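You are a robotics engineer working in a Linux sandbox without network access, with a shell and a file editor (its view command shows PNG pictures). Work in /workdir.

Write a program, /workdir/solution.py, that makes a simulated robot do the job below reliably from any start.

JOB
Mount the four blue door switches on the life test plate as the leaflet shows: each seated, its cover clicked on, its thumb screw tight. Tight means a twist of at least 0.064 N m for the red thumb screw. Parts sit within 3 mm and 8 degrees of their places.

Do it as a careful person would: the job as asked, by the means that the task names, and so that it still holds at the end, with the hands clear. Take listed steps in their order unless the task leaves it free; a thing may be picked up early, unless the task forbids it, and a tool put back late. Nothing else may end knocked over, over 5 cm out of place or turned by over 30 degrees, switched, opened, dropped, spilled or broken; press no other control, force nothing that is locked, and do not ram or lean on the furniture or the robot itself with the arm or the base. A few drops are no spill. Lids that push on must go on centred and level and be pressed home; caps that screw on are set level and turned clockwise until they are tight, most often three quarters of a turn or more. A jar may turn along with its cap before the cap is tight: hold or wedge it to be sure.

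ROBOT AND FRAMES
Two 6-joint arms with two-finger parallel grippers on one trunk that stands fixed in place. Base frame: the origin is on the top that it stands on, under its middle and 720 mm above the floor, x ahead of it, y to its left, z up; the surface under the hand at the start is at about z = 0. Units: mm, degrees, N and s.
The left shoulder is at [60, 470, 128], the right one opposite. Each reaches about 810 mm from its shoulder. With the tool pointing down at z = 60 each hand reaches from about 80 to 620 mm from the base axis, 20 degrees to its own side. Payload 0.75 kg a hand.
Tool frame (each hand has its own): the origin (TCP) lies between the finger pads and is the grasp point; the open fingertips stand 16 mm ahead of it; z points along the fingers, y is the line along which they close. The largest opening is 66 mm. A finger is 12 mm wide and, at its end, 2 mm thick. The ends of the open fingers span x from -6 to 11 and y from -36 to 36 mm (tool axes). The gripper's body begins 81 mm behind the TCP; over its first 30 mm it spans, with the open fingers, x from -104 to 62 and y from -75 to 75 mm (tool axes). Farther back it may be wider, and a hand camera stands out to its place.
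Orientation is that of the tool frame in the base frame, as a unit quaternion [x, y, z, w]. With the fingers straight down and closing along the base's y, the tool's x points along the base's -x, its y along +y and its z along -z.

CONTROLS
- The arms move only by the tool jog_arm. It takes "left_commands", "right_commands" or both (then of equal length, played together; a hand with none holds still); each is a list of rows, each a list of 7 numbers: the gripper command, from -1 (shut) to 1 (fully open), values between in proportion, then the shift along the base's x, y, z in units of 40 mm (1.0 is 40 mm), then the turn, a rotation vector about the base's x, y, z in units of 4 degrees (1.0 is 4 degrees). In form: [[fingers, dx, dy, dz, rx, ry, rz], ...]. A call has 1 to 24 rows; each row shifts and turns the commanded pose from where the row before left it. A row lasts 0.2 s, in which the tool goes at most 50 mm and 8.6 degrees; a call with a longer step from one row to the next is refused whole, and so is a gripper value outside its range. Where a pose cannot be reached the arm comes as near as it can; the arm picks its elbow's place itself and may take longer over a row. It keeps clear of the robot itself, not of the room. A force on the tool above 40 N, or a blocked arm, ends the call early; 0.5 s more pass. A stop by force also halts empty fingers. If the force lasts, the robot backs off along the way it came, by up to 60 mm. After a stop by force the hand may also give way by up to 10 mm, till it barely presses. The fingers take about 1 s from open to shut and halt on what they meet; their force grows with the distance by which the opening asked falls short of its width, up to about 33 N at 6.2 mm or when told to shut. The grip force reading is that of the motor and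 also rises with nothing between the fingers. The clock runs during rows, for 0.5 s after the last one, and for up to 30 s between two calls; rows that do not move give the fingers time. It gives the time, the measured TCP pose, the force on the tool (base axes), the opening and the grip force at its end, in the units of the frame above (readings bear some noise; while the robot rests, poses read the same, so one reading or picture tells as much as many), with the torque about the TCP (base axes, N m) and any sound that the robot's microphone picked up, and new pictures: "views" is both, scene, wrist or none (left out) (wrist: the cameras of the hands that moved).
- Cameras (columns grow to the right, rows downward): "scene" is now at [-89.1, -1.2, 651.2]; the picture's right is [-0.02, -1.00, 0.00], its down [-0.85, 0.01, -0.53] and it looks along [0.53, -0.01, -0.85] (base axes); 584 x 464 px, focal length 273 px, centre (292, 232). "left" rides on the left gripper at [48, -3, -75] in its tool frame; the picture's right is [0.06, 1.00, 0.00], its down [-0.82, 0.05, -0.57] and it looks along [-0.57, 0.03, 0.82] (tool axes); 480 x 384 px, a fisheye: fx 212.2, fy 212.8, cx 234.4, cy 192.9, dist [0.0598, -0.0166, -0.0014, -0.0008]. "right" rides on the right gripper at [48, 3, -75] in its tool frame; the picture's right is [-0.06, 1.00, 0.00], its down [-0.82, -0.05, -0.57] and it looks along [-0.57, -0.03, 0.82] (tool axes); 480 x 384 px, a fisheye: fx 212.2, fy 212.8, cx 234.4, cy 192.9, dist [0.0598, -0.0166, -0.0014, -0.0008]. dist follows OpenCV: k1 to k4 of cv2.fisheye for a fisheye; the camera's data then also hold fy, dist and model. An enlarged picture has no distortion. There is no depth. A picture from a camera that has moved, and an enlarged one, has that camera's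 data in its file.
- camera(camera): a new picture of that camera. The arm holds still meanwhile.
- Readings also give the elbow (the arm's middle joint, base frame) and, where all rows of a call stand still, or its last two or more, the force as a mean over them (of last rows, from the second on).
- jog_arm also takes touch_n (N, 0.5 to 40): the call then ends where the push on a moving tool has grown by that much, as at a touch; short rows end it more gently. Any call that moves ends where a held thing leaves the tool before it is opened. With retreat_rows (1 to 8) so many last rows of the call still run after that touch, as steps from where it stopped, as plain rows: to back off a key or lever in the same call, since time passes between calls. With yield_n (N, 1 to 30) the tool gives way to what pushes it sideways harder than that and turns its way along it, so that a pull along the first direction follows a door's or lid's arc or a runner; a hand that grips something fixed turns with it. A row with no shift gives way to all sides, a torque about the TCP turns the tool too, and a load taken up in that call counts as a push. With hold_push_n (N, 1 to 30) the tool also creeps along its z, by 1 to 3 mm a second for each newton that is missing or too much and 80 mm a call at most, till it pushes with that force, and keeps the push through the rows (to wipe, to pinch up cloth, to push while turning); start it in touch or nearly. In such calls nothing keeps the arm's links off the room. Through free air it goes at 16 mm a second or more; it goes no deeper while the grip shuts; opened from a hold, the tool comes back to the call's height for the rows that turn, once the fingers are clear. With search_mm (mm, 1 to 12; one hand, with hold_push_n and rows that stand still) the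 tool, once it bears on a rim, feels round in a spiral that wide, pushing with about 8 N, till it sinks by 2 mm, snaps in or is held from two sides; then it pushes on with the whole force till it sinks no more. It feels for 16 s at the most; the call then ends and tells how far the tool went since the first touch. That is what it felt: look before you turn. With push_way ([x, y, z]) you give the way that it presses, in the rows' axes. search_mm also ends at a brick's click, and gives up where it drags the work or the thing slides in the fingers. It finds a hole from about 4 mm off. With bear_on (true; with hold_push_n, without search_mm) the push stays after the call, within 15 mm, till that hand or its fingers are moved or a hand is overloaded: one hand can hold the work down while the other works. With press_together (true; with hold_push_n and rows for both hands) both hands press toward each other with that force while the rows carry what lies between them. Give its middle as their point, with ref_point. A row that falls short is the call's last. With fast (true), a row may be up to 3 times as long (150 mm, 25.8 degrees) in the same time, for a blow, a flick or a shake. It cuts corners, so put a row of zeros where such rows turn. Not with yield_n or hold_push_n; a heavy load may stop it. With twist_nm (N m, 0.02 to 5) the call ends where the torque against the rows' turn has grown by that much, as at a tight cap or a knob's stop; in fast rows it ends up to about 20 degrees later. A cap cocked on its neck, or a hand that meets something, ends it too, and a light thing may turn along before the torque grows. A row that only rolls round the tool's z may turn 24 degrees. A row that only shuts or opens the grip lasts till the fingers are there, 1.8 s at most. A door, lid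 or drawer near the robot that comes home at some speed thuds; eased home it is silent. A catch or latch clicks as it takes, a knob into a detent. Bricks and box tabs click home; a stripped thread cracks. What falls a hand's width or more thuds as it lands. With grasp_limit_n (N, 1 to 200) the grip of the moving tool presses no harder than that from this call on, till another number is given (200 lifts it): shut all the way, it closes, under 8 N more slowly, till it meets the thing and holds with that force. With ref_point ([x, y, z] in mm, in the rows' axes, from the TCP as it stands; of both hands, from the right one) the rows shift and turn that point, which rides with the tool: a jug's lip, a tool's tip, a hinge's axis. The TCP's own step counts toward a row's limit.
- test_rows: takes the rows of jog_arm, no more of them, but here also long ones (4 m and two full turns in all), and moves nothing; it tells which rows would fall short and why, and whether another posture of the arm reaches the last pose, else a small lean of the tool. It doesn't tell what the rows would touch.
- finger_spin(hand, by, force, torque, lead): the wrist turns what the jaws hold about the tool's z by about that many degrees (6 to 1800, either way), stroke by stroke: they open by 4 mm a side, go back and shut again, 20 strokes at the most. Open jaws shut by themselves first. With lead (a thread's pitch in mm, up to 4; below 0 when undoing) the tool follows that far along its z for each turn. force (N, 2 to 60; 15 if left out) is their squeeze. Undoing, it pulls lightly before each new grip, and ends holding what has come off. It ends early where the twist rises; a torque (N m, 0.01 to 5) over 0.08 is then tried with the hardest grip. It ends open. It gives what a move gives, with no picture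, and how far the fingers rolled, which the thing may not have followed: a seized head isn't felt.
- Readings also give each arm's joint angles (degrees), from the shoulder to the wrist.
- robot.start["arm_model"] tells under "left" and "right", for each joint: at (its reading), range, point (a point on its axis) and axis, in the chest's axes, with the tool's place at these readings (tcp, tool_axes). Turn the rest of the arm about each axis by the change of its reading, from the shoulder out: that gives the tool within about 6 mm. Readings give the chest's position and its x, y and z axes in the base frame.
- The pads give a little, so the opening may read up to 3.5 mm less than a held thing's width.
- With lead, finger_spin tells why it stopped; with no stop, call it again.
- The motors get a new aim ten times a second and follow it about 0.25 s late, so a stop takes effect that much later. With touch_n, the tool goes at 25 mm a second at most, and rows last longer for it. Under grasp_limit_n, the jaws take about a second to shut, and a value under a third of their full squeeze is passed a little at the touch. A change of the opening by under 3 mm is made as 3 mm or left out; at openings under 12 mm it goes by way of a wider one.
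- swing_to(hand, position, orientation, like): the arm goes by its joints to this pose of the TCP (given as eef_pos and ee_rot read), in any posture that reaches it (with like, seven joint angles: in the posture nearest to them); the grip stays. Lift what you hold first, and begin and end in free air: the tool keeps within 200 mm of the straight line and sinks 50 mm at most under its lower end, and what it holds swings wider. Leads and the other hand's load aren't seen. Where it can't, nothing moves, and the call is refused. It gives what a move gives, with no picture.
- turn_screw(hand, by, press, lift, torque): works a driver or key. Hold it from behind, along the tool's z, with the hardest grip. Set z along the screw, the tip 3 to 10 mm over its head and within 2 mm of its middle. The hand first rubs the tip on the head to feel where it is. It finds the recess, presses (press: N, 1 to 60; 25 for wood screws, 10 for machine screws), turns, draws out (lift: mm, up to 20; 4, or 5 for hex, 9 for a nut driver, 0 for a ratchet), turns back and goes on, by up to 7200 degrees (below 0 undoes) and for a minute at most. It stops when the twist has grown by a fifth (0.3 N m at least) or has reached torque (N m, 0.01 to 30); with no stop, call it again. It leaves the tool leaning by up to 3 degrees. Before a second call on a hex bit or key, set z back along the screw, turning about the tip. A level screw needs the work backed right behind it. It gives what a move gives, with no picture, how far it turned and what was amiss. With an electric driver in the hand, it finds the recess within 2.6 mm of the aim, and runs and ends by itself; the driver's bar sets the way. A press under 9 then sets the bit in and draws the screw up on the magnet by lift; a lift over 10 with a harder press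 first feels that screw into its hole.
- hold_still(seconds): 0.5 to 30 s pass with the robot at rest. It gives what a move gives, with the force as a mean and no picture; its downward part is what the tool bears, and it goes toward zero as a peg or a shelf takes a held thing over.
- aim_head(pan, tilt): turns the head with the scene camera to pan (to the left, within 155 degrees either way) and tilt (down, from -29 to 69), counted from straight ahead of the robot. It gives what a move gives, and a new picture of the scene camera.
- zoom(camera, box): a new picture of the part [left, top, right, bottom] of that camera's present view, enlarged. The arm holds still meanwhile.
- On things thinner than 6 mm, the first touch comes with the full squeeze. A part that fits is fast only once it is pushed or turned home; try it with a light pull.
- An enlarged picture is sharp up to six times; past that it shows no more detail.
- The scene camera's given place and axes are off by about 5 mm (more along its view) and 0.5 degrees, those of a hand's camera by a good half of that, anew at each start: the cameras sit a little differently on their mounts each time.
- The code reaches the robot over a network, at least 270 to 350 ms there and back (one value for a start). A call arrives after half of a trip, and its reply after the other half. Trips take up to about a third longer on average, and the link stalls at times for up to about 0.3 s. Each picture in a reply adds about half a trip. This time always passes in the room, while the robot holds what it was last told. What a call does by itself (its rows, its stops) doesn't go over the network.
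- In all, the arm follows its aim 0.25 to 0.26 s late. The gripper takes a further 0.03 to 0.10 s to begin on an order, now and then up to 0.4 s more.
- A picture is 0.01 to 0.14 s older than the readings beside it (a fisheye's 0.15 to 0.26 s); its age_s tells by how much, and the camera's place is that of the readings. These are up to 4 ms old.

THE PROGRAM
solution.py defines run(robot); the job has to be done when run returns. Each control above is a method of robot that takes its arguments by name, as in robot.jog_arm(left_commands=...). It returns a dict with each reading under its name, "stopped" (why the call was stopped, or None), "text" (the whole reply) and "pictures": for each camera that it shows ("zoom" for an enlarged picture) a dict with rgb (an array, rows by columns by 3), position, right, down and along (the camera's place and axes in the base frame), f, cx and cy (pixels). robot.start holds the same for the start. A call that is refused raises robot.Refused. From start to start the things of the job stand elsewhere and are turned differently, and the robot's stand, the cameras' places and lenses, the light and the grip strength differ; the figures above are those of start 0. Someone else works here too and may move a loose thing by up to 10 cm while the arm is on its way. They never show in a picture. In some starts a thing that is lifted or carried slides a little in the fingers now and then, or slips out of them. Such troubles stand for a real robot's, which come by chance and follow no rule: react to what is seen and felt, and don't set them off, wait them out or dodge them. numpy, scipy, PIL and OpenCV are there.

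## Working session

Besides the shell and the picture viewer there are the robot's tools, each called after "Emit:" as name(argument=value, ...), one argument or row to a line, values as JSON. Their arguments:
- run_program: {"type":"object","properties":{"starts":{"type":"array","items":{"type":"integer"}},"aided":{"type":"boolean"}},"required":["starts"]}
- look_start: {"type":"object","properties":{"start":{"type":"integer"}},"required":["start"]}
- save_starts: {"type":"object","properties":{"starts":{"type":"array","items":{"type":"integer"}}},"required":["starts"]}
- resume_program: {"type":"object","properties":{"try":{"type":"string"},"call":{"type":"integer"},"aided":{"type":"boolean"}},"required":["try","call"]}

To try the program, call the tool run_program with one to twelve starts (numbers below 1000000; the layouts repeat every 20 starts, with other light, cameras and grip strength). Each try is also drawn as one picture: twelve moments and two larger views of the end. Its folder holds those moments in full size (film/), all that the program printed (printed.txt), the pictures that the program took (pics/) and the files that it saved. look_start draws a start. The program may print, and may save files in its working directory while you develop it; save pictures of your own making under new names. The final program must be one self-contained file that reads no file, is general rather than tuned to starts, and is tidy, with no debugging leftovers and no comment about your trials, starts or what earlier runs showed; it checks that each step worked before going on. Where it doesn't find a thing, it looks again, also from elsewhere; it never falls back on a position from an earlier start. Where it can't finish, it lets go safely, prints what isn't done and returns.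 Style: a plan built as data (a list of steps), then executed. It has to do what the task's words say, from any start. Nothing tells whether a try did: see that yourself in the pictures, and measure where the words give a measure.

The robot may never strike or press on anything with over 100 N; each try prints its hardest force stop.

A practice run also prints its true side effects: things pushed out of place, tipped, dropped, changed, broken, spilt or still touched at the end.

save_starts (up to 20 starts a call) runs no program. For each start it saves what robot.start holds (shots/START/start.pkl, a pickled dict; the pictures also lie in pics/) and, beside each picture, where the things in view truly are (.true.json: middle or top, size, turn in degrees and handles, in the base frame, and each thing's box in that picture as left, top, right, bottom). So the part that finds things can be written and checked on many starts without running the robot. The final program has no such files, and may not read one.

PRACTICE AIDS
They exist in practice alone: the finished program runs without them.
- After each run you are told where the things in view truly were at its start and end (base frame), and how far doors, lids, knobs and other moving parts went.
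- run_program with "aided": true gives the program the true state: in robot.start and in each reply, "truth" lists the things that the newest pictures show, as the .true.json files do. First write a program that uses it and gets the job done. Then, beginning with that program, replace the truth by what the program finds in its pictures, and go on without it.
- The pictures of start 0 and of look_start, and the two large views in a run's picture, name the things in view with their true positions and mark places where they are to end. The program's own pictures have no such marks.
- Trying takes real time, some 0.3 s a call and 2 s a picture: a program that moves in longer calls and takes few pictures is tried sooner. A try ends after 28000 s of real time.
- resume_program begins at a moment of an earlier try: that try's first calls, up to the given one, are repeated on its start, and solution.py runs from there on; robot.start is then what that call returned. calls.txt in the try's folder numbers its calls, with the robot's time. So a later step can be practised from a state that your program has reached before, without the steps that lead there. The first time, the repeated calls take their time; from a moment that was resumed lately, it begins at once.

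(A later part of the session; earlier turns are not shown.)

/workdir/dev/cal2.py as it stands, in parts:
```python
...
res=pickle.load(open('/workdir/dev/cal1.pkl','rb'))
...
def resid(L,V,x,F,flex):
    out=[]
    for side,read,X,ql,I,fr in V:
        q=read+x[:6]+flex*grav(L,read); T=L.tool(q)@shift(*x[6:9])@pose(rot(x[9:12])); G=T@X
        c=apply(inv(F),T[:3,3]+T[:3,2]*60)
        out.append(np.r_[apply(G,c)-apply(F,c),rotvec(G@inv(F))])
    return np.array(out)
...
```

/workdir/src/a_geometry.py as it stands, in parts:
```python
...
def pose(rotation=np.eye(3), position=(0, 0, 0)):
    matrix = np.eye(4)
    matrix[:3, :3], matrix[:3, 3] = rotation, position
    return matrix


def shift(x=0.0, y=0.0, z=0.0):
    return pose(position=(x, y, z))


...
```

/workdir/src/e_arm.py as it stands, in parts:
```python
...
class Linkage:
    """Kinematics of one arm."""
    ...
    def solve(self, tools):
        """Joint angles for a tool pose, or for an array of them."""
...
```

```bash
cd /workdir; cat >> dev/cal2.py <<'E'
for n in (15,1,4):
    V,Fs,F0=res[n]; v=[a for a in V if a[0]=='left']; L=Linkage('left')
    def f(x): return np.r_[(resid(L,v,x,F0,0)*W).ravel(),x[:6]/2.5,x[6:9]/.7,x[9:12]/.3]
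    x=least_squares(f,np.zeros(12)).x
    for a,r in zip(v,resid(L,v,x,F0,0)): print(n,'%.2f'%a[3],a[1].round(),r, 'dq',L.solve(F0@inv(a[2]))-a[1])
print('free plate')
for n,(V,Fs,F0) in res.items():
    for side in ('left','right'):
        v=[a for a in V if a[0]==side]
        if len(v)<5: continue
        L=Linkage(side); G=lambda x:shift(*x[12:15])@F0@pose(rot(x[15:18]))
        def f(x): return np.r_[(resid(L,v,x,G(x),0)*W).ravel(),x[:6]/2.5,x[6:9]/.7,x[9:12]/.3,x[12:15]/6,x[15:18]/.7]
        x=least_squares(f,np.zeros(18)).x; r=resid(L,v,x,G(x),0); print(n,side[0],x[:6],x[6:9],x[12:15],x[15:18],'rms',np.sqrt((r[:,:3]**2).sum(1).mean()).round(2))
E
OMP_NUM_THREADS=1 python3 dev/cal2.py | tail -39
```

```text
15 0.73 [61. 11. 98. -7. 60. 76.] [ 0.74 -1.35  1.93 -0.03 -0.33  0.1 ] dq [-0.4   1.65 -1.86 -3.38  3.31 -1.05]
15 0.73 [ 59.  21.  85.   3.  67. -75.] [ 0.36  0.08  0.5   0.04 -0.4  -0.09] dq [-0.16  2.22 -2.93 -3.15  4.35 -0.64]
15 0.74 [ 49.  29.  68.  14.  91. -30.] [ 0.91  1.82 -0.41 -0.45 -0.15 -0.19] dq [ 0.09  3.01 -4.29 -3.52  4.9   0.19]
15 0.74 [ 67.  28.  70. -13.  89.  83.] [-0.93 -0.08 -0.16 -0.27  0.1   0.05] dq [-0.13  2.16 -2.91 -4.02  3.91 -0.82]
15 0.75 [ 64.  41.  50.  -6. 101. -75.] [-1.5   1.72 -1.81 -0.04  0.12  0.07] dq [ 0.03  3.33 -5.29 -3.74  5.37 -0.73]
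15 0.71 [  58.   17.   92.   -3.   71. -107.] [-0.35 -0.31  1.18  0.11 -0.31 -0.01] dq [-0.14  2.1  -2.57 -3.33  4.04 -0.7 ]
15 0.76 [ 66.  38.  59. -14.  99. 167.] [-1.47  1.26 -1.81 -0.07  0.01  0.21] dq [ 0.02  2.3  -3.47 -4.11  4.46 -1.01]
1 0.73 [60. 12. 99. -7. 57. 76.] [ 0.66 -0.68  1.15  0.1  -0.3   0.07] dq [ 0.02  1.71 -2.02 -2.96  2.21 -0.93]
1 0.68 [ 59.  22.  85.   3.  66. -75.] [ 0.25 -0.08 -0.01 -0.15  0.12 -0.07] dq [ 0.45  1.6  -1.96 -2.9   2.38 -0.4 ]
1 0.69 [ 49.  30.  69.  13.  91. -31.] [ 0.88  1.22 -0.31 -0.33  0.14 -0.24] dq [ 0.59  2.1  -2.87 -3.02  2.56  0.14]
1 0.74 [ 66.  28.  72. -14.  87.  83.] [-1.04 -0.07 -0.32 -0.05 -0.15  0.08] dq [ 0.04  2.14 -2.91 -3.27  2.71 -1.13]
1 0.67 [ 63.  41.  53.  -7.  99. -76.] [-1.35  1.53 -1.49 -0.18  0.36  0.01] dq [ 0.47  2.37 -3.51 -3.07  3.13 -0.49]
1 0.63 [  58.   17.   93.   -4.   69. -107.] [-0.09 -0.27  1.69  0.17 -1.1   0.03] dq [-0.32  1.94 -2.25 -1.61  2.79 -1.74]
1 0.72 [ 65.  39.  60. -14.  97. 167.] [-1.07  0.81 -1.18 -0.18  0.04  0.24] dq [ 0.2   2.11 -3.03 -3.36  3.28 -1.19]
4 0.63 [  67.   47.   43.    7.  115. -133.] [ 0.43  1.68 -1.29 -0.15  0.07 -0.02] dq [ 1.9   3.05 -4.33 -4.56  2.33  0.19]
4 0.74 [ 75.   5. 107. -11.  59.  92.] [-0.55 -0.36  0.93 -0.12  0.24  0.04] dq [ 1.68  1.66 -1.45 -5.27  0.39  0.06]
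4 0.74 [ 71.  13.  97.   1.  61. -61.] [-0.35 -0.05  0.59  0.04 -0.05 -0.02] dq [ 1.53  2.04 -2.17 -4.27  0.8  -0.5 ]
4 0.72 [ 59.  18.  87.  14.  81. -22.] [ 0.76  0.37  0.55  0.    0.07 -0.04] dq [ 1.61  2.   -2.04 -4.49  0.51 -0.21]
4 0.74 [ 74.  32.  66.  -5.  94. -63.] [-0.86  0.35 -0.95 -0.12 -0.   -0.03] dq [ 1.55  2.46 -3.1  -4.45  1.45 -0.38]
4 0.73 [ 71.   9. 103.  -4.  67. -94.] [ 0.13 -0.59  0.9  -0.05  0.01  0.06] dq [ 1.74  2.03 -2.02 -4.46  0.89 -0.27]
4 0.73 [ 63.  37.  60.  11. 100.  66.] [-0.41  1.11 -0.6  -0.1  -0.23 -0.03] dq [ 1.46  2.19 -2.62 -4.69  1.06 -0.33]
free plate
0 l [ 0.09 -0.03  0.53  0.33 -2.09  0.99] [-0.81 -0.01 -0.38] [ 2.17 -0.18 -2.68] [ 0.25 -0.3  -0.2 ] rms 0.17
0 r [-1.07 -0.62  0.05  3.03 -0.13  2.24] [-1.55  0.35  0.23] [1.09 1.44 3.07] [ 0.1  -0.57  0.14] rms 0.28
1 l [ 0.67  0.47  0.25 -3.15  1.31  0.29] [-1.52 -0.58  0.22] [-5.38  4.26 -1.81] [-0.09 -0.34  0.35] rms 0.45
1 r [ 1.18  0.04  0.08 -3.62 -0.89  1.95] [-0.66 -0.16  0.5 ] [ 1.78 -3.06  3.31] [ 0.36 -0.13  0.3 ] rms 0.35
2 l [ 0.31 -0.01  0.26 -1.15  0.1  -0.38] [-1.06  0.52 -0.63] [-1.55  2.8  -1.51] [ 0.4  -0.66  0.02] rms 0.27
2 r [-0.79  0.54 -0.33  1.32  1.93  1.15] [-1.58  0.78  0.1 ] [-2.58 -0.43 -1.81] [-0.12 -0.13 -0.23] rms 0.32
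4 l [ 1.53  1.32 -0.73 -4.83  0.39 -0.3 ] [-1.27  0.72 -0.15] [-0.3   5.24 -1.58] [ 0.27 -0.   -0.03] rms 0.39
4 r [-1.05 -0.28 -0.07  1.82  1.56 -0.44] [-1.54  0.32  0.58] [-1.35 -0.06  3.67] [ 0.26 -0.59 -0.08] rms 0.33
5 l [-1.19 -0.21 -0.15  2.21  1.96 -1.25] [-0.78 -0.4  -0.31] [-2.89  0.16 -1.31] [ 0.54 -0.93  0.19] rms 0.16
5 r [ 0.16  0.35  0.16 -0.55 -0.56 -1.02] [-0.3   0.18  0.01] [-0.94 -1.01 -1.2 ] [ 0.02  0.26 -0.1 ] rms 0.39
7 l [ 0.32  0.19  0.61 -1.96  0.52 -2.47] [-1.09 -0.19 -0.04] [-4.34  2.89 -1.91] [0.11 0.07 0.19] rms 0.29
13 l [-1.08  0.31 -0.36  2.84  1.56  0.38] [-0.89 -0.3  -0.42] [-2.85 -0.7  -2.1 ] [ 0.39 -0.58  0.23] rms 0.33
13 r [ 0.88  0.19  0.08 -2.63 -1.89  0.77] [-1.14  0.4   0.49] [ 3.55 -1.04 -1.61] [ 0.05 -0.47  0.42] rms 0.44
15 l [ 0.53  0.44  0.36 -3.67  2.68  0.75] [-0.93  0.37 -0.32] [-7.98  5.1  -1.84] [-0.04 -0.19  0.55] rms 0.28
15 r [ 0.19 -0.08 -0.16 -1.56  1.28  0.83] [-1.33  0.31  0.97] [-1.47 -2.09  1.21] [ 0.09 -0.46 -0.08] rms 0.33
16 l [-0.15 -0.16  0.18 -0.12  0.95  1.93] [-0.87 -0.15 -0.2 ] [-4.28  0.39  1.65] [-0.2  -0.4   0.35] rms 0.38
16 r [-0.36 -0.32  0.13 -0.24  1.39 -3.3 ] [-0.91  1.04  0.64] [-2.26  0.33  3.62] [ 0.56 -0.43 -0.29] rms 0.25
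```

```bash
cd /workdir; ls; wc -l src/*.py dev/*.py; cat src/a_geometry.py src/b_body.py src/c_models.py
```

```text
dev
mont.py
pics
runs
shots
solution.py
src
start0
   70 src/a_geometry.py
   99 src/b_body.py
   64 src/c_models.py
  230 src/d_vision.py
  145 src/e_arm.py
   56 src/f_survey.py
    9 dev/an1.py
   24 dev/an2.py
   15 dev/an3.py
   76 dev/base.py
   24 dev/cal1.py
   41 dev/cal2.py
   27 dev/core.py
   21 dev/fit1.py
   19 dev/fit2.py
   17 dev/fit3.py
   45 dev/fit4.py
   69 dev/pm.py
 1051 total
import itertools
from dataclasses import dataclass, field
from functools import cached_property

import cv2
import numpy as np
from numpy.linalg import inv, norm
from scipy.spatial import ConvexHull
from scipy.spatial.transform import Rotation

cv2.setNumThreads(1)


# ---------------------------------------------------------------- geometry (mm, degrees)

UP = np.array([0.0, 0.0, 1.0])


def rot(vector):
    """Rotation matrix of a rotation vector."""
    return cv2.Rodrigues(np.radians(np.asarray(vector, float)))[0]


def rotvec(matrix):
    return Rotation.from_matrix(matrix[:3, :3]).as_rotvec(degrees=True)


def pose(rotation=np.eye(3), position=(0, 0, 0)):
    matrix = np.eye(4)
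    matrix[:3, :3], matrix[:3, 3] = rotation, position
    return matrix


def shift(x=0.0, y=0.0, z=0.0):
    return pose(position=(x, y, z))


def turn(x=0.0, y=0.0, z=0.0):
    return pose(rot((x, y, z)))


def apply(frame, points):
    return np.asarray(points, float) @ frame[:3, :3].T + frame[:3, 3]


def unit(vectors):
    return vectors / np.maximum(norm(vectors, axis=-1, keepdims=True), 1e-9)


def angle_between(a, b):
    return np.degrees(np.arccos(np.clip(unit(np.asarray(a, float)) @ unit(np.asarray(b, float)), -1, 1)))


def least_turn(a, b):
    """The smallest rotation that takes direction a to direction b."""
    return rot(unit(np.cross(a, b)) * angle_between(a, b))


def turned_about(frame, rotation, point):
    """The frame after a rotation about a point."""
    return shift(*point) @ pose(rotation) @ shift(*-np.asarray(point)) @ frame


def gap(a, b):
    """Distance and angle between two poses."""
    return norm(a[:3, 3] - b[:3, 3]), norm(rotvec(a[:3, :3] @ b[:3, :3].T))


def blend(a, b, share):
    return pose(rot(rotvec(b[:3, :3] @ a[:3, :3].T) * share) @ a[:3, :3], a[:3, 3] + (b[:3, 3] - a[:3, 3]) * share)


# ---------------------------------------------------------------- solid models

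ANY, BLUE, RED, GREEN, DARK, GREY, STEEL, MIRROR = range(8)   # what a surface looks like


def box(x0, x1, y0, y1, z0, z1):
    return np.array(list(itertools.product((x0, x1), (y0, y1), (z0, z1))), float)


def arc(x, y, radius, start=0, span=360, count=24):
    angles = np.radians(start + np.linspace(0, span, count, endpoint=span < 360))
    return np.c_[x + radius * np.cos(angles), y + radius * np.sin(angles)]


def at_height(outline, z):
    return np.c_[outline, np.full(len(outline), z)]


def prism(outline, z0, z1):
    return np.vstack([at_height(outline, z0), at_height(outline, z1)])


def lathe(x, y, *profile, count=24):
    """Corners of a round solid about a vertical axis; the profile lists (radius, z)."""
    return np.vstack([at_height(arc(x, y, radius, count=count), z) for radius, z in profile])


class Body:
    """A thing made of convex solids, (corners, stuff) each, with level rings that mark its holes."""

    def __init__(self, solids, rings=(), spacing=1.5):
        self.solids = [corners for corners, _ in solids]
        self.stuff = [stuff for _, stuff in solids]
        self.corners = np.vstack([*self.solids, *rings])
        self.planes, self.balls, edges, first = [], [], [], 0
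        for corners in self.solids:
            hull = ConvexHull(corners)
            self.planes.append(np.unique(hull.equations.round(5), axis=0))
            middle = (corners.min(0) + corners.max(0)) / 2
            self.balls.append((middle, norm(corners - middle, axis=1).max()))
            for face, (triangle, others) in enumerate(zip(hull.simplices, hull.neighbors)):
                for k, other in enumerate(others):
                    normals = hull.equations[[face, other], :3]
                    if face < other and normals[0] @ normals[1] < 0.9999:
                        edges.append((*(first + np.delete(triangle, k)), normals, False))
            first += len(corners)
        for ring in rings:
            edges += [(first + k, first + (k + 1) % len(ring), np.array([UP, UP]), True) for k in range(len(ring))]
            first += len(ring)
        samples = []
        for i, j, normals, is_ring in edges:
            length = norm(self.corners[j] - self.corners[i])
            count = max(1, round(length / spacing))
            samples += [(i, j, (k + 0.5) / count, length / count, normals, is_ring) for k in range(count)]
        self.i, self.j, self.share, self.length, self.normals, self.is_ring = map(np.array, zip(*samples))
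        run = self.corners[self.j] - self.corners[self.i]
        self.points, self.tangents = self.corners[self.i] + run * self.share[:, None], unit(run)
        self.sharp = self.is_ring | ((self.normals[:, 0] * self.normals[:, 1]).sum(1) < 0.85)
        self.low, self.high = self.corners.min(0), self.corners.max(0)
        self.middle, self.bounds = (self.low + self.high) / 2, box(*np.c_[self.low, self.high].ravel())

    def cast(self, origin, rays):
        """Range, stuff and surface normal of what each unit ray meets first."""
        ranges, stuff, normals = np.full(len(rays), np.inf), np.full(len(rays), ANY), np.zeros((len(rays), 3))
        for planes, (middle, radius), material in zip(self.planes, self.balls, self.stuff):
            offset = middle - origin
            near = np.flatnonzero(offset @ offset - (rays @ offset) ** 2 <= radius ** 2)
            if not len(near):
                continue
            slope = rays[near] @ planes[:, :3].T
            slope[np.abs(slope) < 1e-9] = 1e-9
            reach = -(planes[:, :3] @ origin + planes[:, 3]) / slope
            entries = np.where(slope < 0, reach, -np.inf)
            entry = entries.max(1)
            hit = (entry < np.where(slope > 0, reach, np.inf).min(1)) & (entry > 0) & (entry < ranges[near])
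            near = near[hit]
            ranges[near], stuff[near], normals[near] = entry[hit], material, planes[entries[hit].argmax(1), :3]
        return ranges, stuff, normals

    def outline(self, eye, screens=()):
        """Edge samples that an eye sees past the screens, (body, pose) each, and the stuff on their two sides."""
        sight = self.points - eye
        facing = np.einsum("nkd,nd->nk", self.normals, sight) < 0
        index = np.flatnonzero(np.where(self.sharp, facing.any(1), facing[:, 0] != facing[:, 1]))
        ranges, rays = norm(sight[index], axis=1), unit(sight[index])
        across = np.cross(rays, self.tangents[index])
        keep = (self.cast(eye, rays)[0] > ranges - 0.4) & (norm(across, axis=1) > 0.3)
        for body, frame in screens:
            keep &= body.cast(apply(inv(frame), eye), rays @ frame[:3, :3])[0] > ranges
        index, across = index[keep], unit(across[keep])
        sides = np.vstack([sight[index] - 0.3 * across, sight[index] + 0.3 * across])
        ranges, stuff, normals = (v.reshape(2, len(index), *v.shape[1:]) for v in self.cast(eye, unit(sides)))
        creased = ((normals[0] * normals[1]).sum(1) < 0.85) & (stuff[0] != MIRROR) & (stuff[0] != DARK)
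        stepped = np.abs(np.minimum(ranges[0], 1e4) - np.minimum(ranges[1], 1e4)) > 2.5
        keep = self.is_ring[index] | (stuff[0] != stuff[1]) | ((stuff[0] != ANY) & (creased | stepped))
        stuff[:, self.is_ring[index]] = ANY
        return index[keep], across[keep], stuff[:, keep]


# ---------------------------------------------------------------- the things of the job
# A switch, a cover and a station have their origin under the plunger and x toward the screw hole.
# A screw has its origin at the tip and z toward the head. Fixtures have theirs on the bench.

HOLE = 27.5                         # from the plunger to the screw hole
STATIONS = (78, 26, -26, -78)       # along the plate's y
HOLDER_HOLES = (60, 20, -20, -60)   # along the holder's y
HOLDER_TOP = 16


def make_switch():
    tab = np.vstack([[[-8.45, -8.5], [-8.45, 8.5]], arc(27.3, 0, 8.5, -90, 180, 11)])
    return Body([(box(-7, 5.35, -6.35, 6.35, 0, 25.1), BLUE),
                 (box(5.35, 8.7, -6.35, 6.35, 9.2, 25.1), BLUE),
                 (box(8.7, 16.4, -6.35, 6.35, 6.8, 25.1), BLUE),
                 (prism(tab, 25.1, 26.4), MIRROR),
                 (box(-7.25, 13.7, -7.15, 7.15, 26.4, 28), BLUE),
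                 (lathe(0, 0, (2.7, 28), (2.7, 39.3), count=16), DARK)],
                [at_height(arc(HOLE, 0, 3.75, count=14), 26.4)])


def make_cover():
    rear = np.vstack([arc(-6.4, 6.5, 4.5, 90, 90, 6), arc(-6.4, -6.5, 4.5, 180, 90, 6), [[14, -11], [14, 11]]])
    front = np.vstack([[[14, -11], [14, 11]], arc(27.25, 0, 11, -90, 180, 13)])
    return Body([(prism(rear, 0, 5.45), GREY),
                 (prism(front, 0, 7.1), GREY),
                 (lathe(0, 0, (9.3, 5.45), (10.7, 9.4), (5.2, 14.7)), GREY),
                 (lathe(0, 0, (5, 14.7), (5, 18.5), count=20), GREY)],
                [at_height(arc(27.4, 0, 5, count=18), 7.1)])


def make_screw():
    return Body([(lathe(0, 0, (1.8, 0), (1.8, 10.65), count=12), STEEL),
                 (lathe(0, 0, (7.1, 10.65), (7.1, 12.35)), STEEL),
                 (lathe(0, 0, (4.55, 12.35), (4.55, 24.9), count=16), STEEL),
                 (lathe(0, 0, (9.2, 24.9), (10.05, 25.7), (10.05, 36.2), (9.2, 37), count=32), RED)])


def make_plate():
    solids, rings = [(box(-33.6, 53, -111.2, 111.2, 0, 11.7), STEEL)], []
    solids += [(lathe(x, y, (4.1, 11.7), (4.1, 15.9), count=12), DARK) for x in (-25.1, 44.8) for y in (-103, 103)]
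    for y in STATIONS:
        loops = [at_height([[x0, y - w], [x1, y - w], [x1, y + w], [x0, y + w]], z) for x0, x1, w, z in (
            (-11.7, 20.75, 11.9, 11.7), (-11.7, 20.75, 11.9, 27.8), (-8.8, 18.6, 8.65, 27.8),
            (-7.3, 17.1, 7.15, 26.3), (-7.3, 17.1, 7.15, 11.7))]
        solids += [(np.vstack([loop[[k, (k + 1) % 4]] for loop in loops]), GREEN) for k in range(4)]
        solids += [(box(5.9, 17.1, y - 7.15, y + 7.15, 11.7, 19.7), GREEN),
                   (lathe(HOLE, y, (5.15, 11.7), (5.15, 38.2), count=16), MIRROR)]
        rings.append(at_height(arc(HOLE, y, 3.25, count=12), 38.2))
    return Body(solids, rings, spacing=2)


def make_fingers(opening):
    """The ends of both fingers, in the tool frame."""
    wedge = np.vstack([box(-0.3, 9.8, 0, 1.6, 16, 16), box(-14.8, 17.1, 3.95, 20.5, -24, -24)])[::2] + [0, opening / 2, 0]
    return Body([(wedge * [1, side, 1], DARK) for side in (1, -1)])


SWITCH, COVER, SCREW, PLATE = make_switch(), make_cover(), make_screw(), make_plate()
HOLDER = Body([(box(-16, 16, -80, 80, 0, HOLDER_TOP), DARK)],
              [at_height(arc(0, y, 3.1, count=12), HOLDER_TOP) for y in HOLDER_HOLES])
CARRIER = Body([(box(-88, 88, -25, 25, 0, 16), DARK)], spacing=3)
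```

```bash
cd /workdir; cat src/d_vision.py src/f_survey.py
```

```text
# ---------------------------------------------------------------- pictures and pose fitting

def ramp(values, low, high):
    return np.clip((values - low) / (high - low), 0, 1)


def camera_pose(data):
    axes = np.array([data["right"], data["down"], data["along"]], float).T
    return pose(Rotation.from_matrix(axes).as_matrix(), data["position"])


class Picture:
    """An undistorted picture; frame is the camera's pose in the space in which things are located."""

    def __init__(self, rgb, f, centre, frame, bright=None):
        self.rgb, self.f, self.centre, self.frame = np.asarray(rgb, np.uint8), f, centre, frame
        self.size = np.array(self.rgb.shape[1::-1])
        self.bright = bright or max(np.percentile(self.rgb[::4, ::4].max(2), 80), 60)
        self._blurred = {}

    @classmethod
    def of(cls, data, frame=None):
        return cls(data["rgb"], data["f"], np.array([data["cx"], data["cy"]]) - 0.5, camera_pose(data) if frame is None else frame)

    def around(self, points, margin):
        """The part of the picture that shows these points, with a margin in mm."""
        pixels, margin = self.project(points), margin * self.scale(np.mean(points, 0))
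        low = np.clip(pixels.min(0) - margin, 0, self.size - 24).astype(int)
        high = np.clip(pixels.max(0) + margin, low + 24, self.size).astype(int)
        return Picture(self.rgb[low[1]:high[1], low[0]:high[0]], self.f, self.centre - low, self.frame, self.bright)

    def halved(self):
        rgb = cv2.resize(self.rgb, None, fx=0.5, fy=0.5, interpolation=cv2.INTER_AREA)
        return Picture(rgb, self.f / 2, (self.centre - 0.5) / 2, self.frame, self.bright)

    @cached_property
    def stuff(self):
        """How much each pixel looks like each kind of stuff."""
        smooth = self.blurred(0.8)
        red, green, blue = np.moveaxis(np.log(smooth + 6), 2, 0)
        stuff = np.ones((8, *red.shape), np.float32)
        stuff[BLUE] = ramp(blue - green, 0.33, 0.5) * ramp(blue - red, 0.4, 0.6)
        stuff[RED] = ramp(red - green, 0.45, 0.8)
        stuff[GREEN] = ramp(green - np.maximum(red, blue), 0.08, 0.24)
        plain = 1 - stuff[BLUE:DARK].max(0)
        stuff[DARK] = plain * ramp(smooth.max(2) / self.bright, 0.65, 0.4)
        stuff[GREY] = plain * ramp(blue - red, 0.45, 0.25)
        stuff[[STEEL, MIRROR]] = 0.3 + 0.7 * plain
        return stuff

    def blurred(self, sigma):
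        sigma = round(2 ** (round(2 * np.log2(sigma)) / 2), 2)
        if sigma not in self._blurred:
            self._blurred[sigma] = cv2.GaussianBlur(self.rgb.astype(np.float32), (0, 0), sigma)
        return self._blurred[sigma]

    def project(self, points):
        local = apply(inv(self.frame), points)
        return local[..., :2] / np.maximum(local[..., 2:], 1) * self.f + self.centre

    def holds(self, pixels, margin=3):
        return ((pixels >= margin) & (pixels < self.size - margin)).all(-1)

    def on_level(self, pixel, z):
        """The point at height z that shows at a pixel."""
        ray = self.frame[:3, :3] @ np.append((np.asarray(pixel) - self.centre) / self.f, 1)
        return self.frame[:3, 3] + ray * (z - self.frame[2, 3]) / ray[2]

    def scale(self, point):
        """Pixels per mm at a point."""
        return self.f / max(apply(inv(self.frame), point)[2], 1)


def lookup(image, pixels):
    pixels = pixels.astype(np.float32)
    return cv2.remap(image, pixels[..., 0], pixels[..., 1], cv2.INTER_LINEAR, borderMode=cv2.BORDER_REPLICATE)


class Trace:
    """The edges of a body that a picture should show, and where it does show them."""

    def __init__(self, picture, body, frame, screens=()):
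        eye = apply(inv(frame), picture.frame[:3, 3])
        index, across, stuff = body.outline(eye, [(other, inv(frame) @ place) for other, place in screens])
        keep = picture.holds(picture.project(apply(frame, body.points[index])))
        self.picture, self.body = picture, body
        self.index, self.across, self.stuff = index[keep], across[keep], stuff[:, keep]
        self.points = body.points[self.index]
        plain = (self.stuff[0] == self.stuff[1]) & (self.stuff[0] != ANY)
        self.weight = body.length[self.index] * np.where(plain, 0.5, 1.0)
        self.scale = picture.scale(apply(frame, body.middle))
        self.lay(frame)

    def lay(self, frame):
        def project(points):
            return self.picture.project(apply(frame, points))
        self.pixels = project(self.points)
        self.tangent = unit(project(self.points + 0.1 * self.body.tangents[self.index]) - self.pixels)
        self.normal = self.tangent[:, ::-1] * [-1, 1]
        self.normal *= np.sign(((project(self.points + 0.1 * self.across) - self.pixels) * self.normal).sum(1))[:, None]

    def match(self, frame, spread):
        """Seek each edge along its normal; spread (pixels) is how far off it is likely to be."""
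        self.lay(frame)
        step = max(0.7, spread / 4)
        offsets = np.arange(-13, 14) * step
        line = self.pixels[:, None] + self.normal[:, None] * offsets[:, None]
        image = self.picture.blurred(max(0.7, 0.6 * step))
        aside = self.tangent[:, None] * max(1.5, step, 0.35 * self.scale)
        colour = sum(lookup(image, line + k * aside) for k in (-1, 0, 1)) / 3
        contrast = np.zeros(line.shape[:2])
        contrast[:, 1:-1] = norm(colour[:, 2:] - colour[:, :-2], axis=2)
        relative = contrast / (norm(colour, axis=2) + 40)
        score = np.maximum(relative - 0.008, 0) / (relative + 0.03)
        reach = int(np.clip(round(2.2 / step), 2, 3))
        for material in np.unique(self.stuff[self.stuff != ANY]):
            likeness = lookup(self.picture.stuff[material], line)
            for side, roll in ((0, reach), (1, -reach)):
                shown = np.roll(likeness, roll, 1)
                own, other = self.stuff[side] == material, self.stuff[1 - side] == material
                score[own] *= 0.1 + 0.9 * shown[own]
                if material in (BLUE, RED, GREEN):
                    score[other & ~own] *= 1 - 0.85 * shown[other & ~own]
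        score *= (contrast >= np.roll(contrast, 1, 1)) & (contrast > np.roll(contrast, -1, 1))
        score[:, :reach] = score[:, -reach:] = 0
        odds = (score * np.exp(-0.5 * (offsets / (1.5 * spread)) ** 2)) ** 2
        best = odds.argmax(1).clip(1, len(offsets) - 2)
        rows = np.arange(len(best))
        before, peak, after = (contrast[rows, best + k] for k in (-1, 0, 1))
        self.offset = offsets[best] + step * np.clip(0.5 * (after - before) / (2 * peak - before - after + 1e-6), -1, 1)
        self.target = self.pixels + self.normal * self.offset[:, None]
        self.strength = score[rows, best]
        self.trust = self.weight * self.strength * (odds[rows, best] / (odds.sum(1) + 1e-9)) ** 2

    def equations(self, frame, pivot):
        """Each edge's miss in pixels, and its change with a shift and a turn about the pivot."""
        camera = self.picture.frame
        world = apply(frame, self.points)
        local = apply(inv(camera), world)
        flat = local[:, :2] / local[:, 2:]
        miss = ((self.target - flat * self.picture.f - self.picture.centre) * self.normal).sum(1)
        slope = np.c_[self.normal, -(self.normal * flat).sum(1)] * (self.picture.f / local[:, 2:]) @ camera[:3, :3].T
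        return miss, np.c_[slope, np.radians(np.cross(world - pivot, slope))]

    @property
    def tolerance(self):
        return max(0.8, 0.22 * self.scale)


@dataclass
class Fit:
    frame: np.ndarray
    quality: float = 0.0    # share of the expected edges that were found in place
    seen: float = 0.0       # length of the expected edges, mm
    information: np.ndarray = None


def fit(picture, body, guess, spread=3.0, sigma=(10, 10, 10, 10, 10, 10), screens=(), prior=None):
    """Refine a body's pose on a picture's edges.

    spread is how far off the guess may look (mm); sigma weighs the pull toward the prior pose (mm and degrees).
    """
    frame, prior = guess, guess if prior is None else prior
    stiffness = np.diag(1 / np.square(sigma)) if np.ndim(sigma) == 1 else sigma
    trace = Trace(picture, body, frame, screens)
    spreads = np.geomspace(max(spread * trace.scale, 2.0), 1.5 * trace.tolerance, 4 + int(min(spread, 4)))
    for k, pixels in enumerate(spreads):
        if k in (2, len(spreads) - 1):
            trace = Trace(picture, body, frame, screens)
        if len(trace.index) < 10:
            return Fit(guess)
        trace.match(frame, pixels)
        for width in (1.5 * pixels, pixels, 0.7 * pixels):
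            pivot = apply(frame, body.middle)
            miss, slope = trace.equations(frame, pivot)
            weight = trace.trust / (1 + (miss / width) ** 2) ** 2 / (3 * width ** 2)
            drift = np.r_[apply(prior, body.middle) - pivot, rotvec(prior[:3, :3] @ frame[:3, :3].T)]
            information = slope.T @ (slope * weight[:, None])
            step = np.linalg.solve(information + stiffness, slope.T @ (miss * weight) + stiffness @ drift)
            frame = shift(*step[:3]) @ turned_about(frame, rot(step[3:]), pivot)
    miss = trace.equations(frame, pivot)[0]
    found = ramp(trace.strength, 0.1, 0.45) * np.exp(-0.5 * (miss / trace.tolerance) ** 2)
    return Fit(frame, found @ trace.weight / trace.weight.sum(), trace.weight.sum(), information)


def search(picture, body, frames, radius, screens=(), keep=4):
    """Slide each of the poses across the picture by up to radius (mm); the best, as (score, pixel shift, pose)."""
    scale = picture.scale(apply(frames[0], body.middle))
    shrink = min(1.0, 1.3 / scale)
    image = cv2.resize(picture.blurred(max(0.7, 0.4 / shrink)), None, fx=shrink, fy=shrink, interpolation=cv2.INTER_AREA)
    level = norm(image, axis=2) + 40
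    dx, dy = (cv2.Sobel(image, cv2.CV_32F, *order) / 4 / level[..., None] for order in ((1, 0), (0, 1)))
    whole = np.sqrt((dx ** 2 + dy ** 2).sum(2)) + 1e-6
    layers = []
    for heading in np.arange(8) * np.pi / 8:
        along = norm(dx * np.cos(heading) + dy * np.sin(heading), axis=2)
        layers.append(cv2.dilate(((along / whole) ** 4 * ramp(whole, 0.015, 0.09)).astype(np.float32), np.ones((3, 3))))
    layers += [cv2.resize(layer, image.shape[1::-1], interpolation=cv2.INTER_AREA) for layer in picture.stuff]
    reach = int(radius * scale * shrink) + 1
    layers = np.pad(np.array(layers), ((0, 0), (reach, reach), (reach, reach)), constant_values=0.2)
    windows = np.lib.stride_tricks.sliding_window_view(layers, (2 * reach + 1, 2 * reach + 1), axis=(1, 2))

    def votes(layer, pixels, weight):
        u, v = np.clip(np.rint((pixels + 0.5) * shrink - 0.5).astype(int), 0, np.array(image.shape[1::-1]) - 1).T
        return np.tensordot(weight.astype(np.float32), windows[layer, v, u], 1)

    found = []
    for frame in frames:
        trace = Trace(picture, body, frame, screens)
        if len(trace.index) < 10:
            continue
        heading = np.rint(np.arctan2(trace.normal[:, 1], trace.normal[:, 0]) * 8 / np.pi).astype(int) % 8
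        score = votes(heading, trace.pixels, trace.weight)
        for side, sign in ((0, -1), (1, 1)):
            border = (trace.stuff[side] != trace.stuff[1 - side]) & np.isin(trace.stuff[side], (BLUE, RED, GREEN))
            inward = sign * trace.normal[border] * max(scale, 1.5)
            for way in (1, -1) if border.any() else ():
                score += way * votes(8 + trace.stuff[side][border], trace.pixels[border] + way * inward, trace.weight[border])
        score /= trace.weight.sum() ** 0.75
        v, u = np.unravel_index(score.argmax(), score.shape)
        found.append((score[v, u], (np.array([u, v]) - reach) / shrink, frame))
    return sorted(found, key=lambda item: -item[0])[:keep]


def slid_level(picture, body, frame, pixels):
    """The pose moved at its own height so that it shows shifted by so many pixels."""
    middle = apply(frame, body.middle)
    return shift(*(picture.on_level(picture.project(middle) + pixels, middle[2]) - middle)) @ frame


# ---------------------------------------------------------------- finding things on the bench

BENCH = box(-10, 560, -340, 480, 0, 40)     # where the things of the job may lie
LEVEL = (30, 30, 0.05, 0.05, 0.05, 20)      # how freely a thing that stands on the bench is fitted


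def bench_picture(robot, focal=1200.0):
    """One sharp picture of the whole bench, put together from enlarged ones that are exposed alike."""
    whole = Picture.of(robot.camera(camera="scene")["pictures"]["scene"])
    corners = np.clip(whole.project(BENCH), 0, whole.size - 1).round()
    low, high = corners.min(0), corners.max(0)
    factor = focal / whole.f
    tile = (whole.size / factor).astype(int)
    counts = np.ceil((high - low) / (tile - 2)).astype(int)
    centre = (whole.centre - low) * factor
    canvas = np.zeros((*((high - low - 2) * factor).astype(int)[::-1], 3), np.uint8)
    for corner in itertools.product(*(np.linspace(a, b - size, n) for a, b, size, n in zip(low, high, tile, counts))):
        left, top = np.clip(np.round(corner), 0, whole.size - tile).astype(int).tolist()
        right, bottom = left + int(tile[0]), top + int(tile[1])
        part = Picture.of(robot.zoom(camera="scene", box=[left, top, right, bottom])["pictures"]["zoom"])
        small = cv2.resize(part.rgb, (right - left, bottom - top), interpolation=cv2.INTER_AREA)
        gain = np.median((whole.rgb[top:bottom, left:right] + 1.0) / (small + 1.0), axis=(0, 1)).astype(np.float32)
        warp = np.c_[np.eye(2) * focal / part.f, centre - part.centre * focal / part.f]
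        cv2.warpAffine(np.clip(part.rgb * gain, 0, 255).astype(np.uint8), warp, canvas.shape[1::-1], canvas,
                       borderMode=cv2.BORDER_TRANSPARENT)
    return Picture(canvas, focal, centre, part.frame)


def patches(picture, mask, z, least, most):
    """Places at height z of the mask's patches whose area (square mm) lies between least and most."""
    _, _, stats, middles = cv2.connectedComponentsWithStats(mask.astype(np.uint8))
    places = [picture.on_level(middle, z) for middle in middles[1:]]
    return [place for place, area in zip(places, stats[1:, cv2.CC_STAT_AREA]) if least < area / picture.scale(place) ** 2 < most]


def locate(picture, body, guesses, radius, sigma=LEVEL, keep=3, screens=()):
    """The best fit of a body that lies within radius of one of the guessed poses, at that pose's height."""
    view = picture.around(np.vstack([apply(guess, body.bounds) for guess in guesses]), radius + 8)
    fits = [fit(view, body, slid_level(view, body, guess, pixels), sigma=sigma, screens=screens)
            for _, pixels, guess in search(view, body, guesses, radius, screens, keep)]
    return max(fits, key=lambda found: found.quality, default=Fit(guesses[0]))


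def find_plate(picture):
    """The plate shows as four green sockets in a row."""
    small = picture.halved()
    greens = patches(small, cv2.morphologyEx((small.stuff[GREEN] > 0.5).astype(np.uint8), cv2.MORPH_CLOSE, np.ones((3, 3))), 22, 150, 1800)
    fits = [Fit(np.eye(4))]
    for a, b in itertools.permutations(greens, 2):
        inner = [min(norm(a + (b - a) * share - other) for other in greens) for share in (1 / 3, 2 / 3)]
        if abs(norm(a - b) - (STATIONS[0] - STATIONS[-1])) < 14 and max(inner) < 10:
            guess = shift(*(a + b)[:2] / 2) @ turn(z=np.degrees(np.arctan2(*(a - b)[1::-1])) - 90) @ shift(x=-4.5)
            fits.append(locate(picture, PLATE, [guess], 12, sigma=(30, 30, 8, 0.3, 0.3, 20)))
    return max(fits, key=lambda found: found.quality)
```

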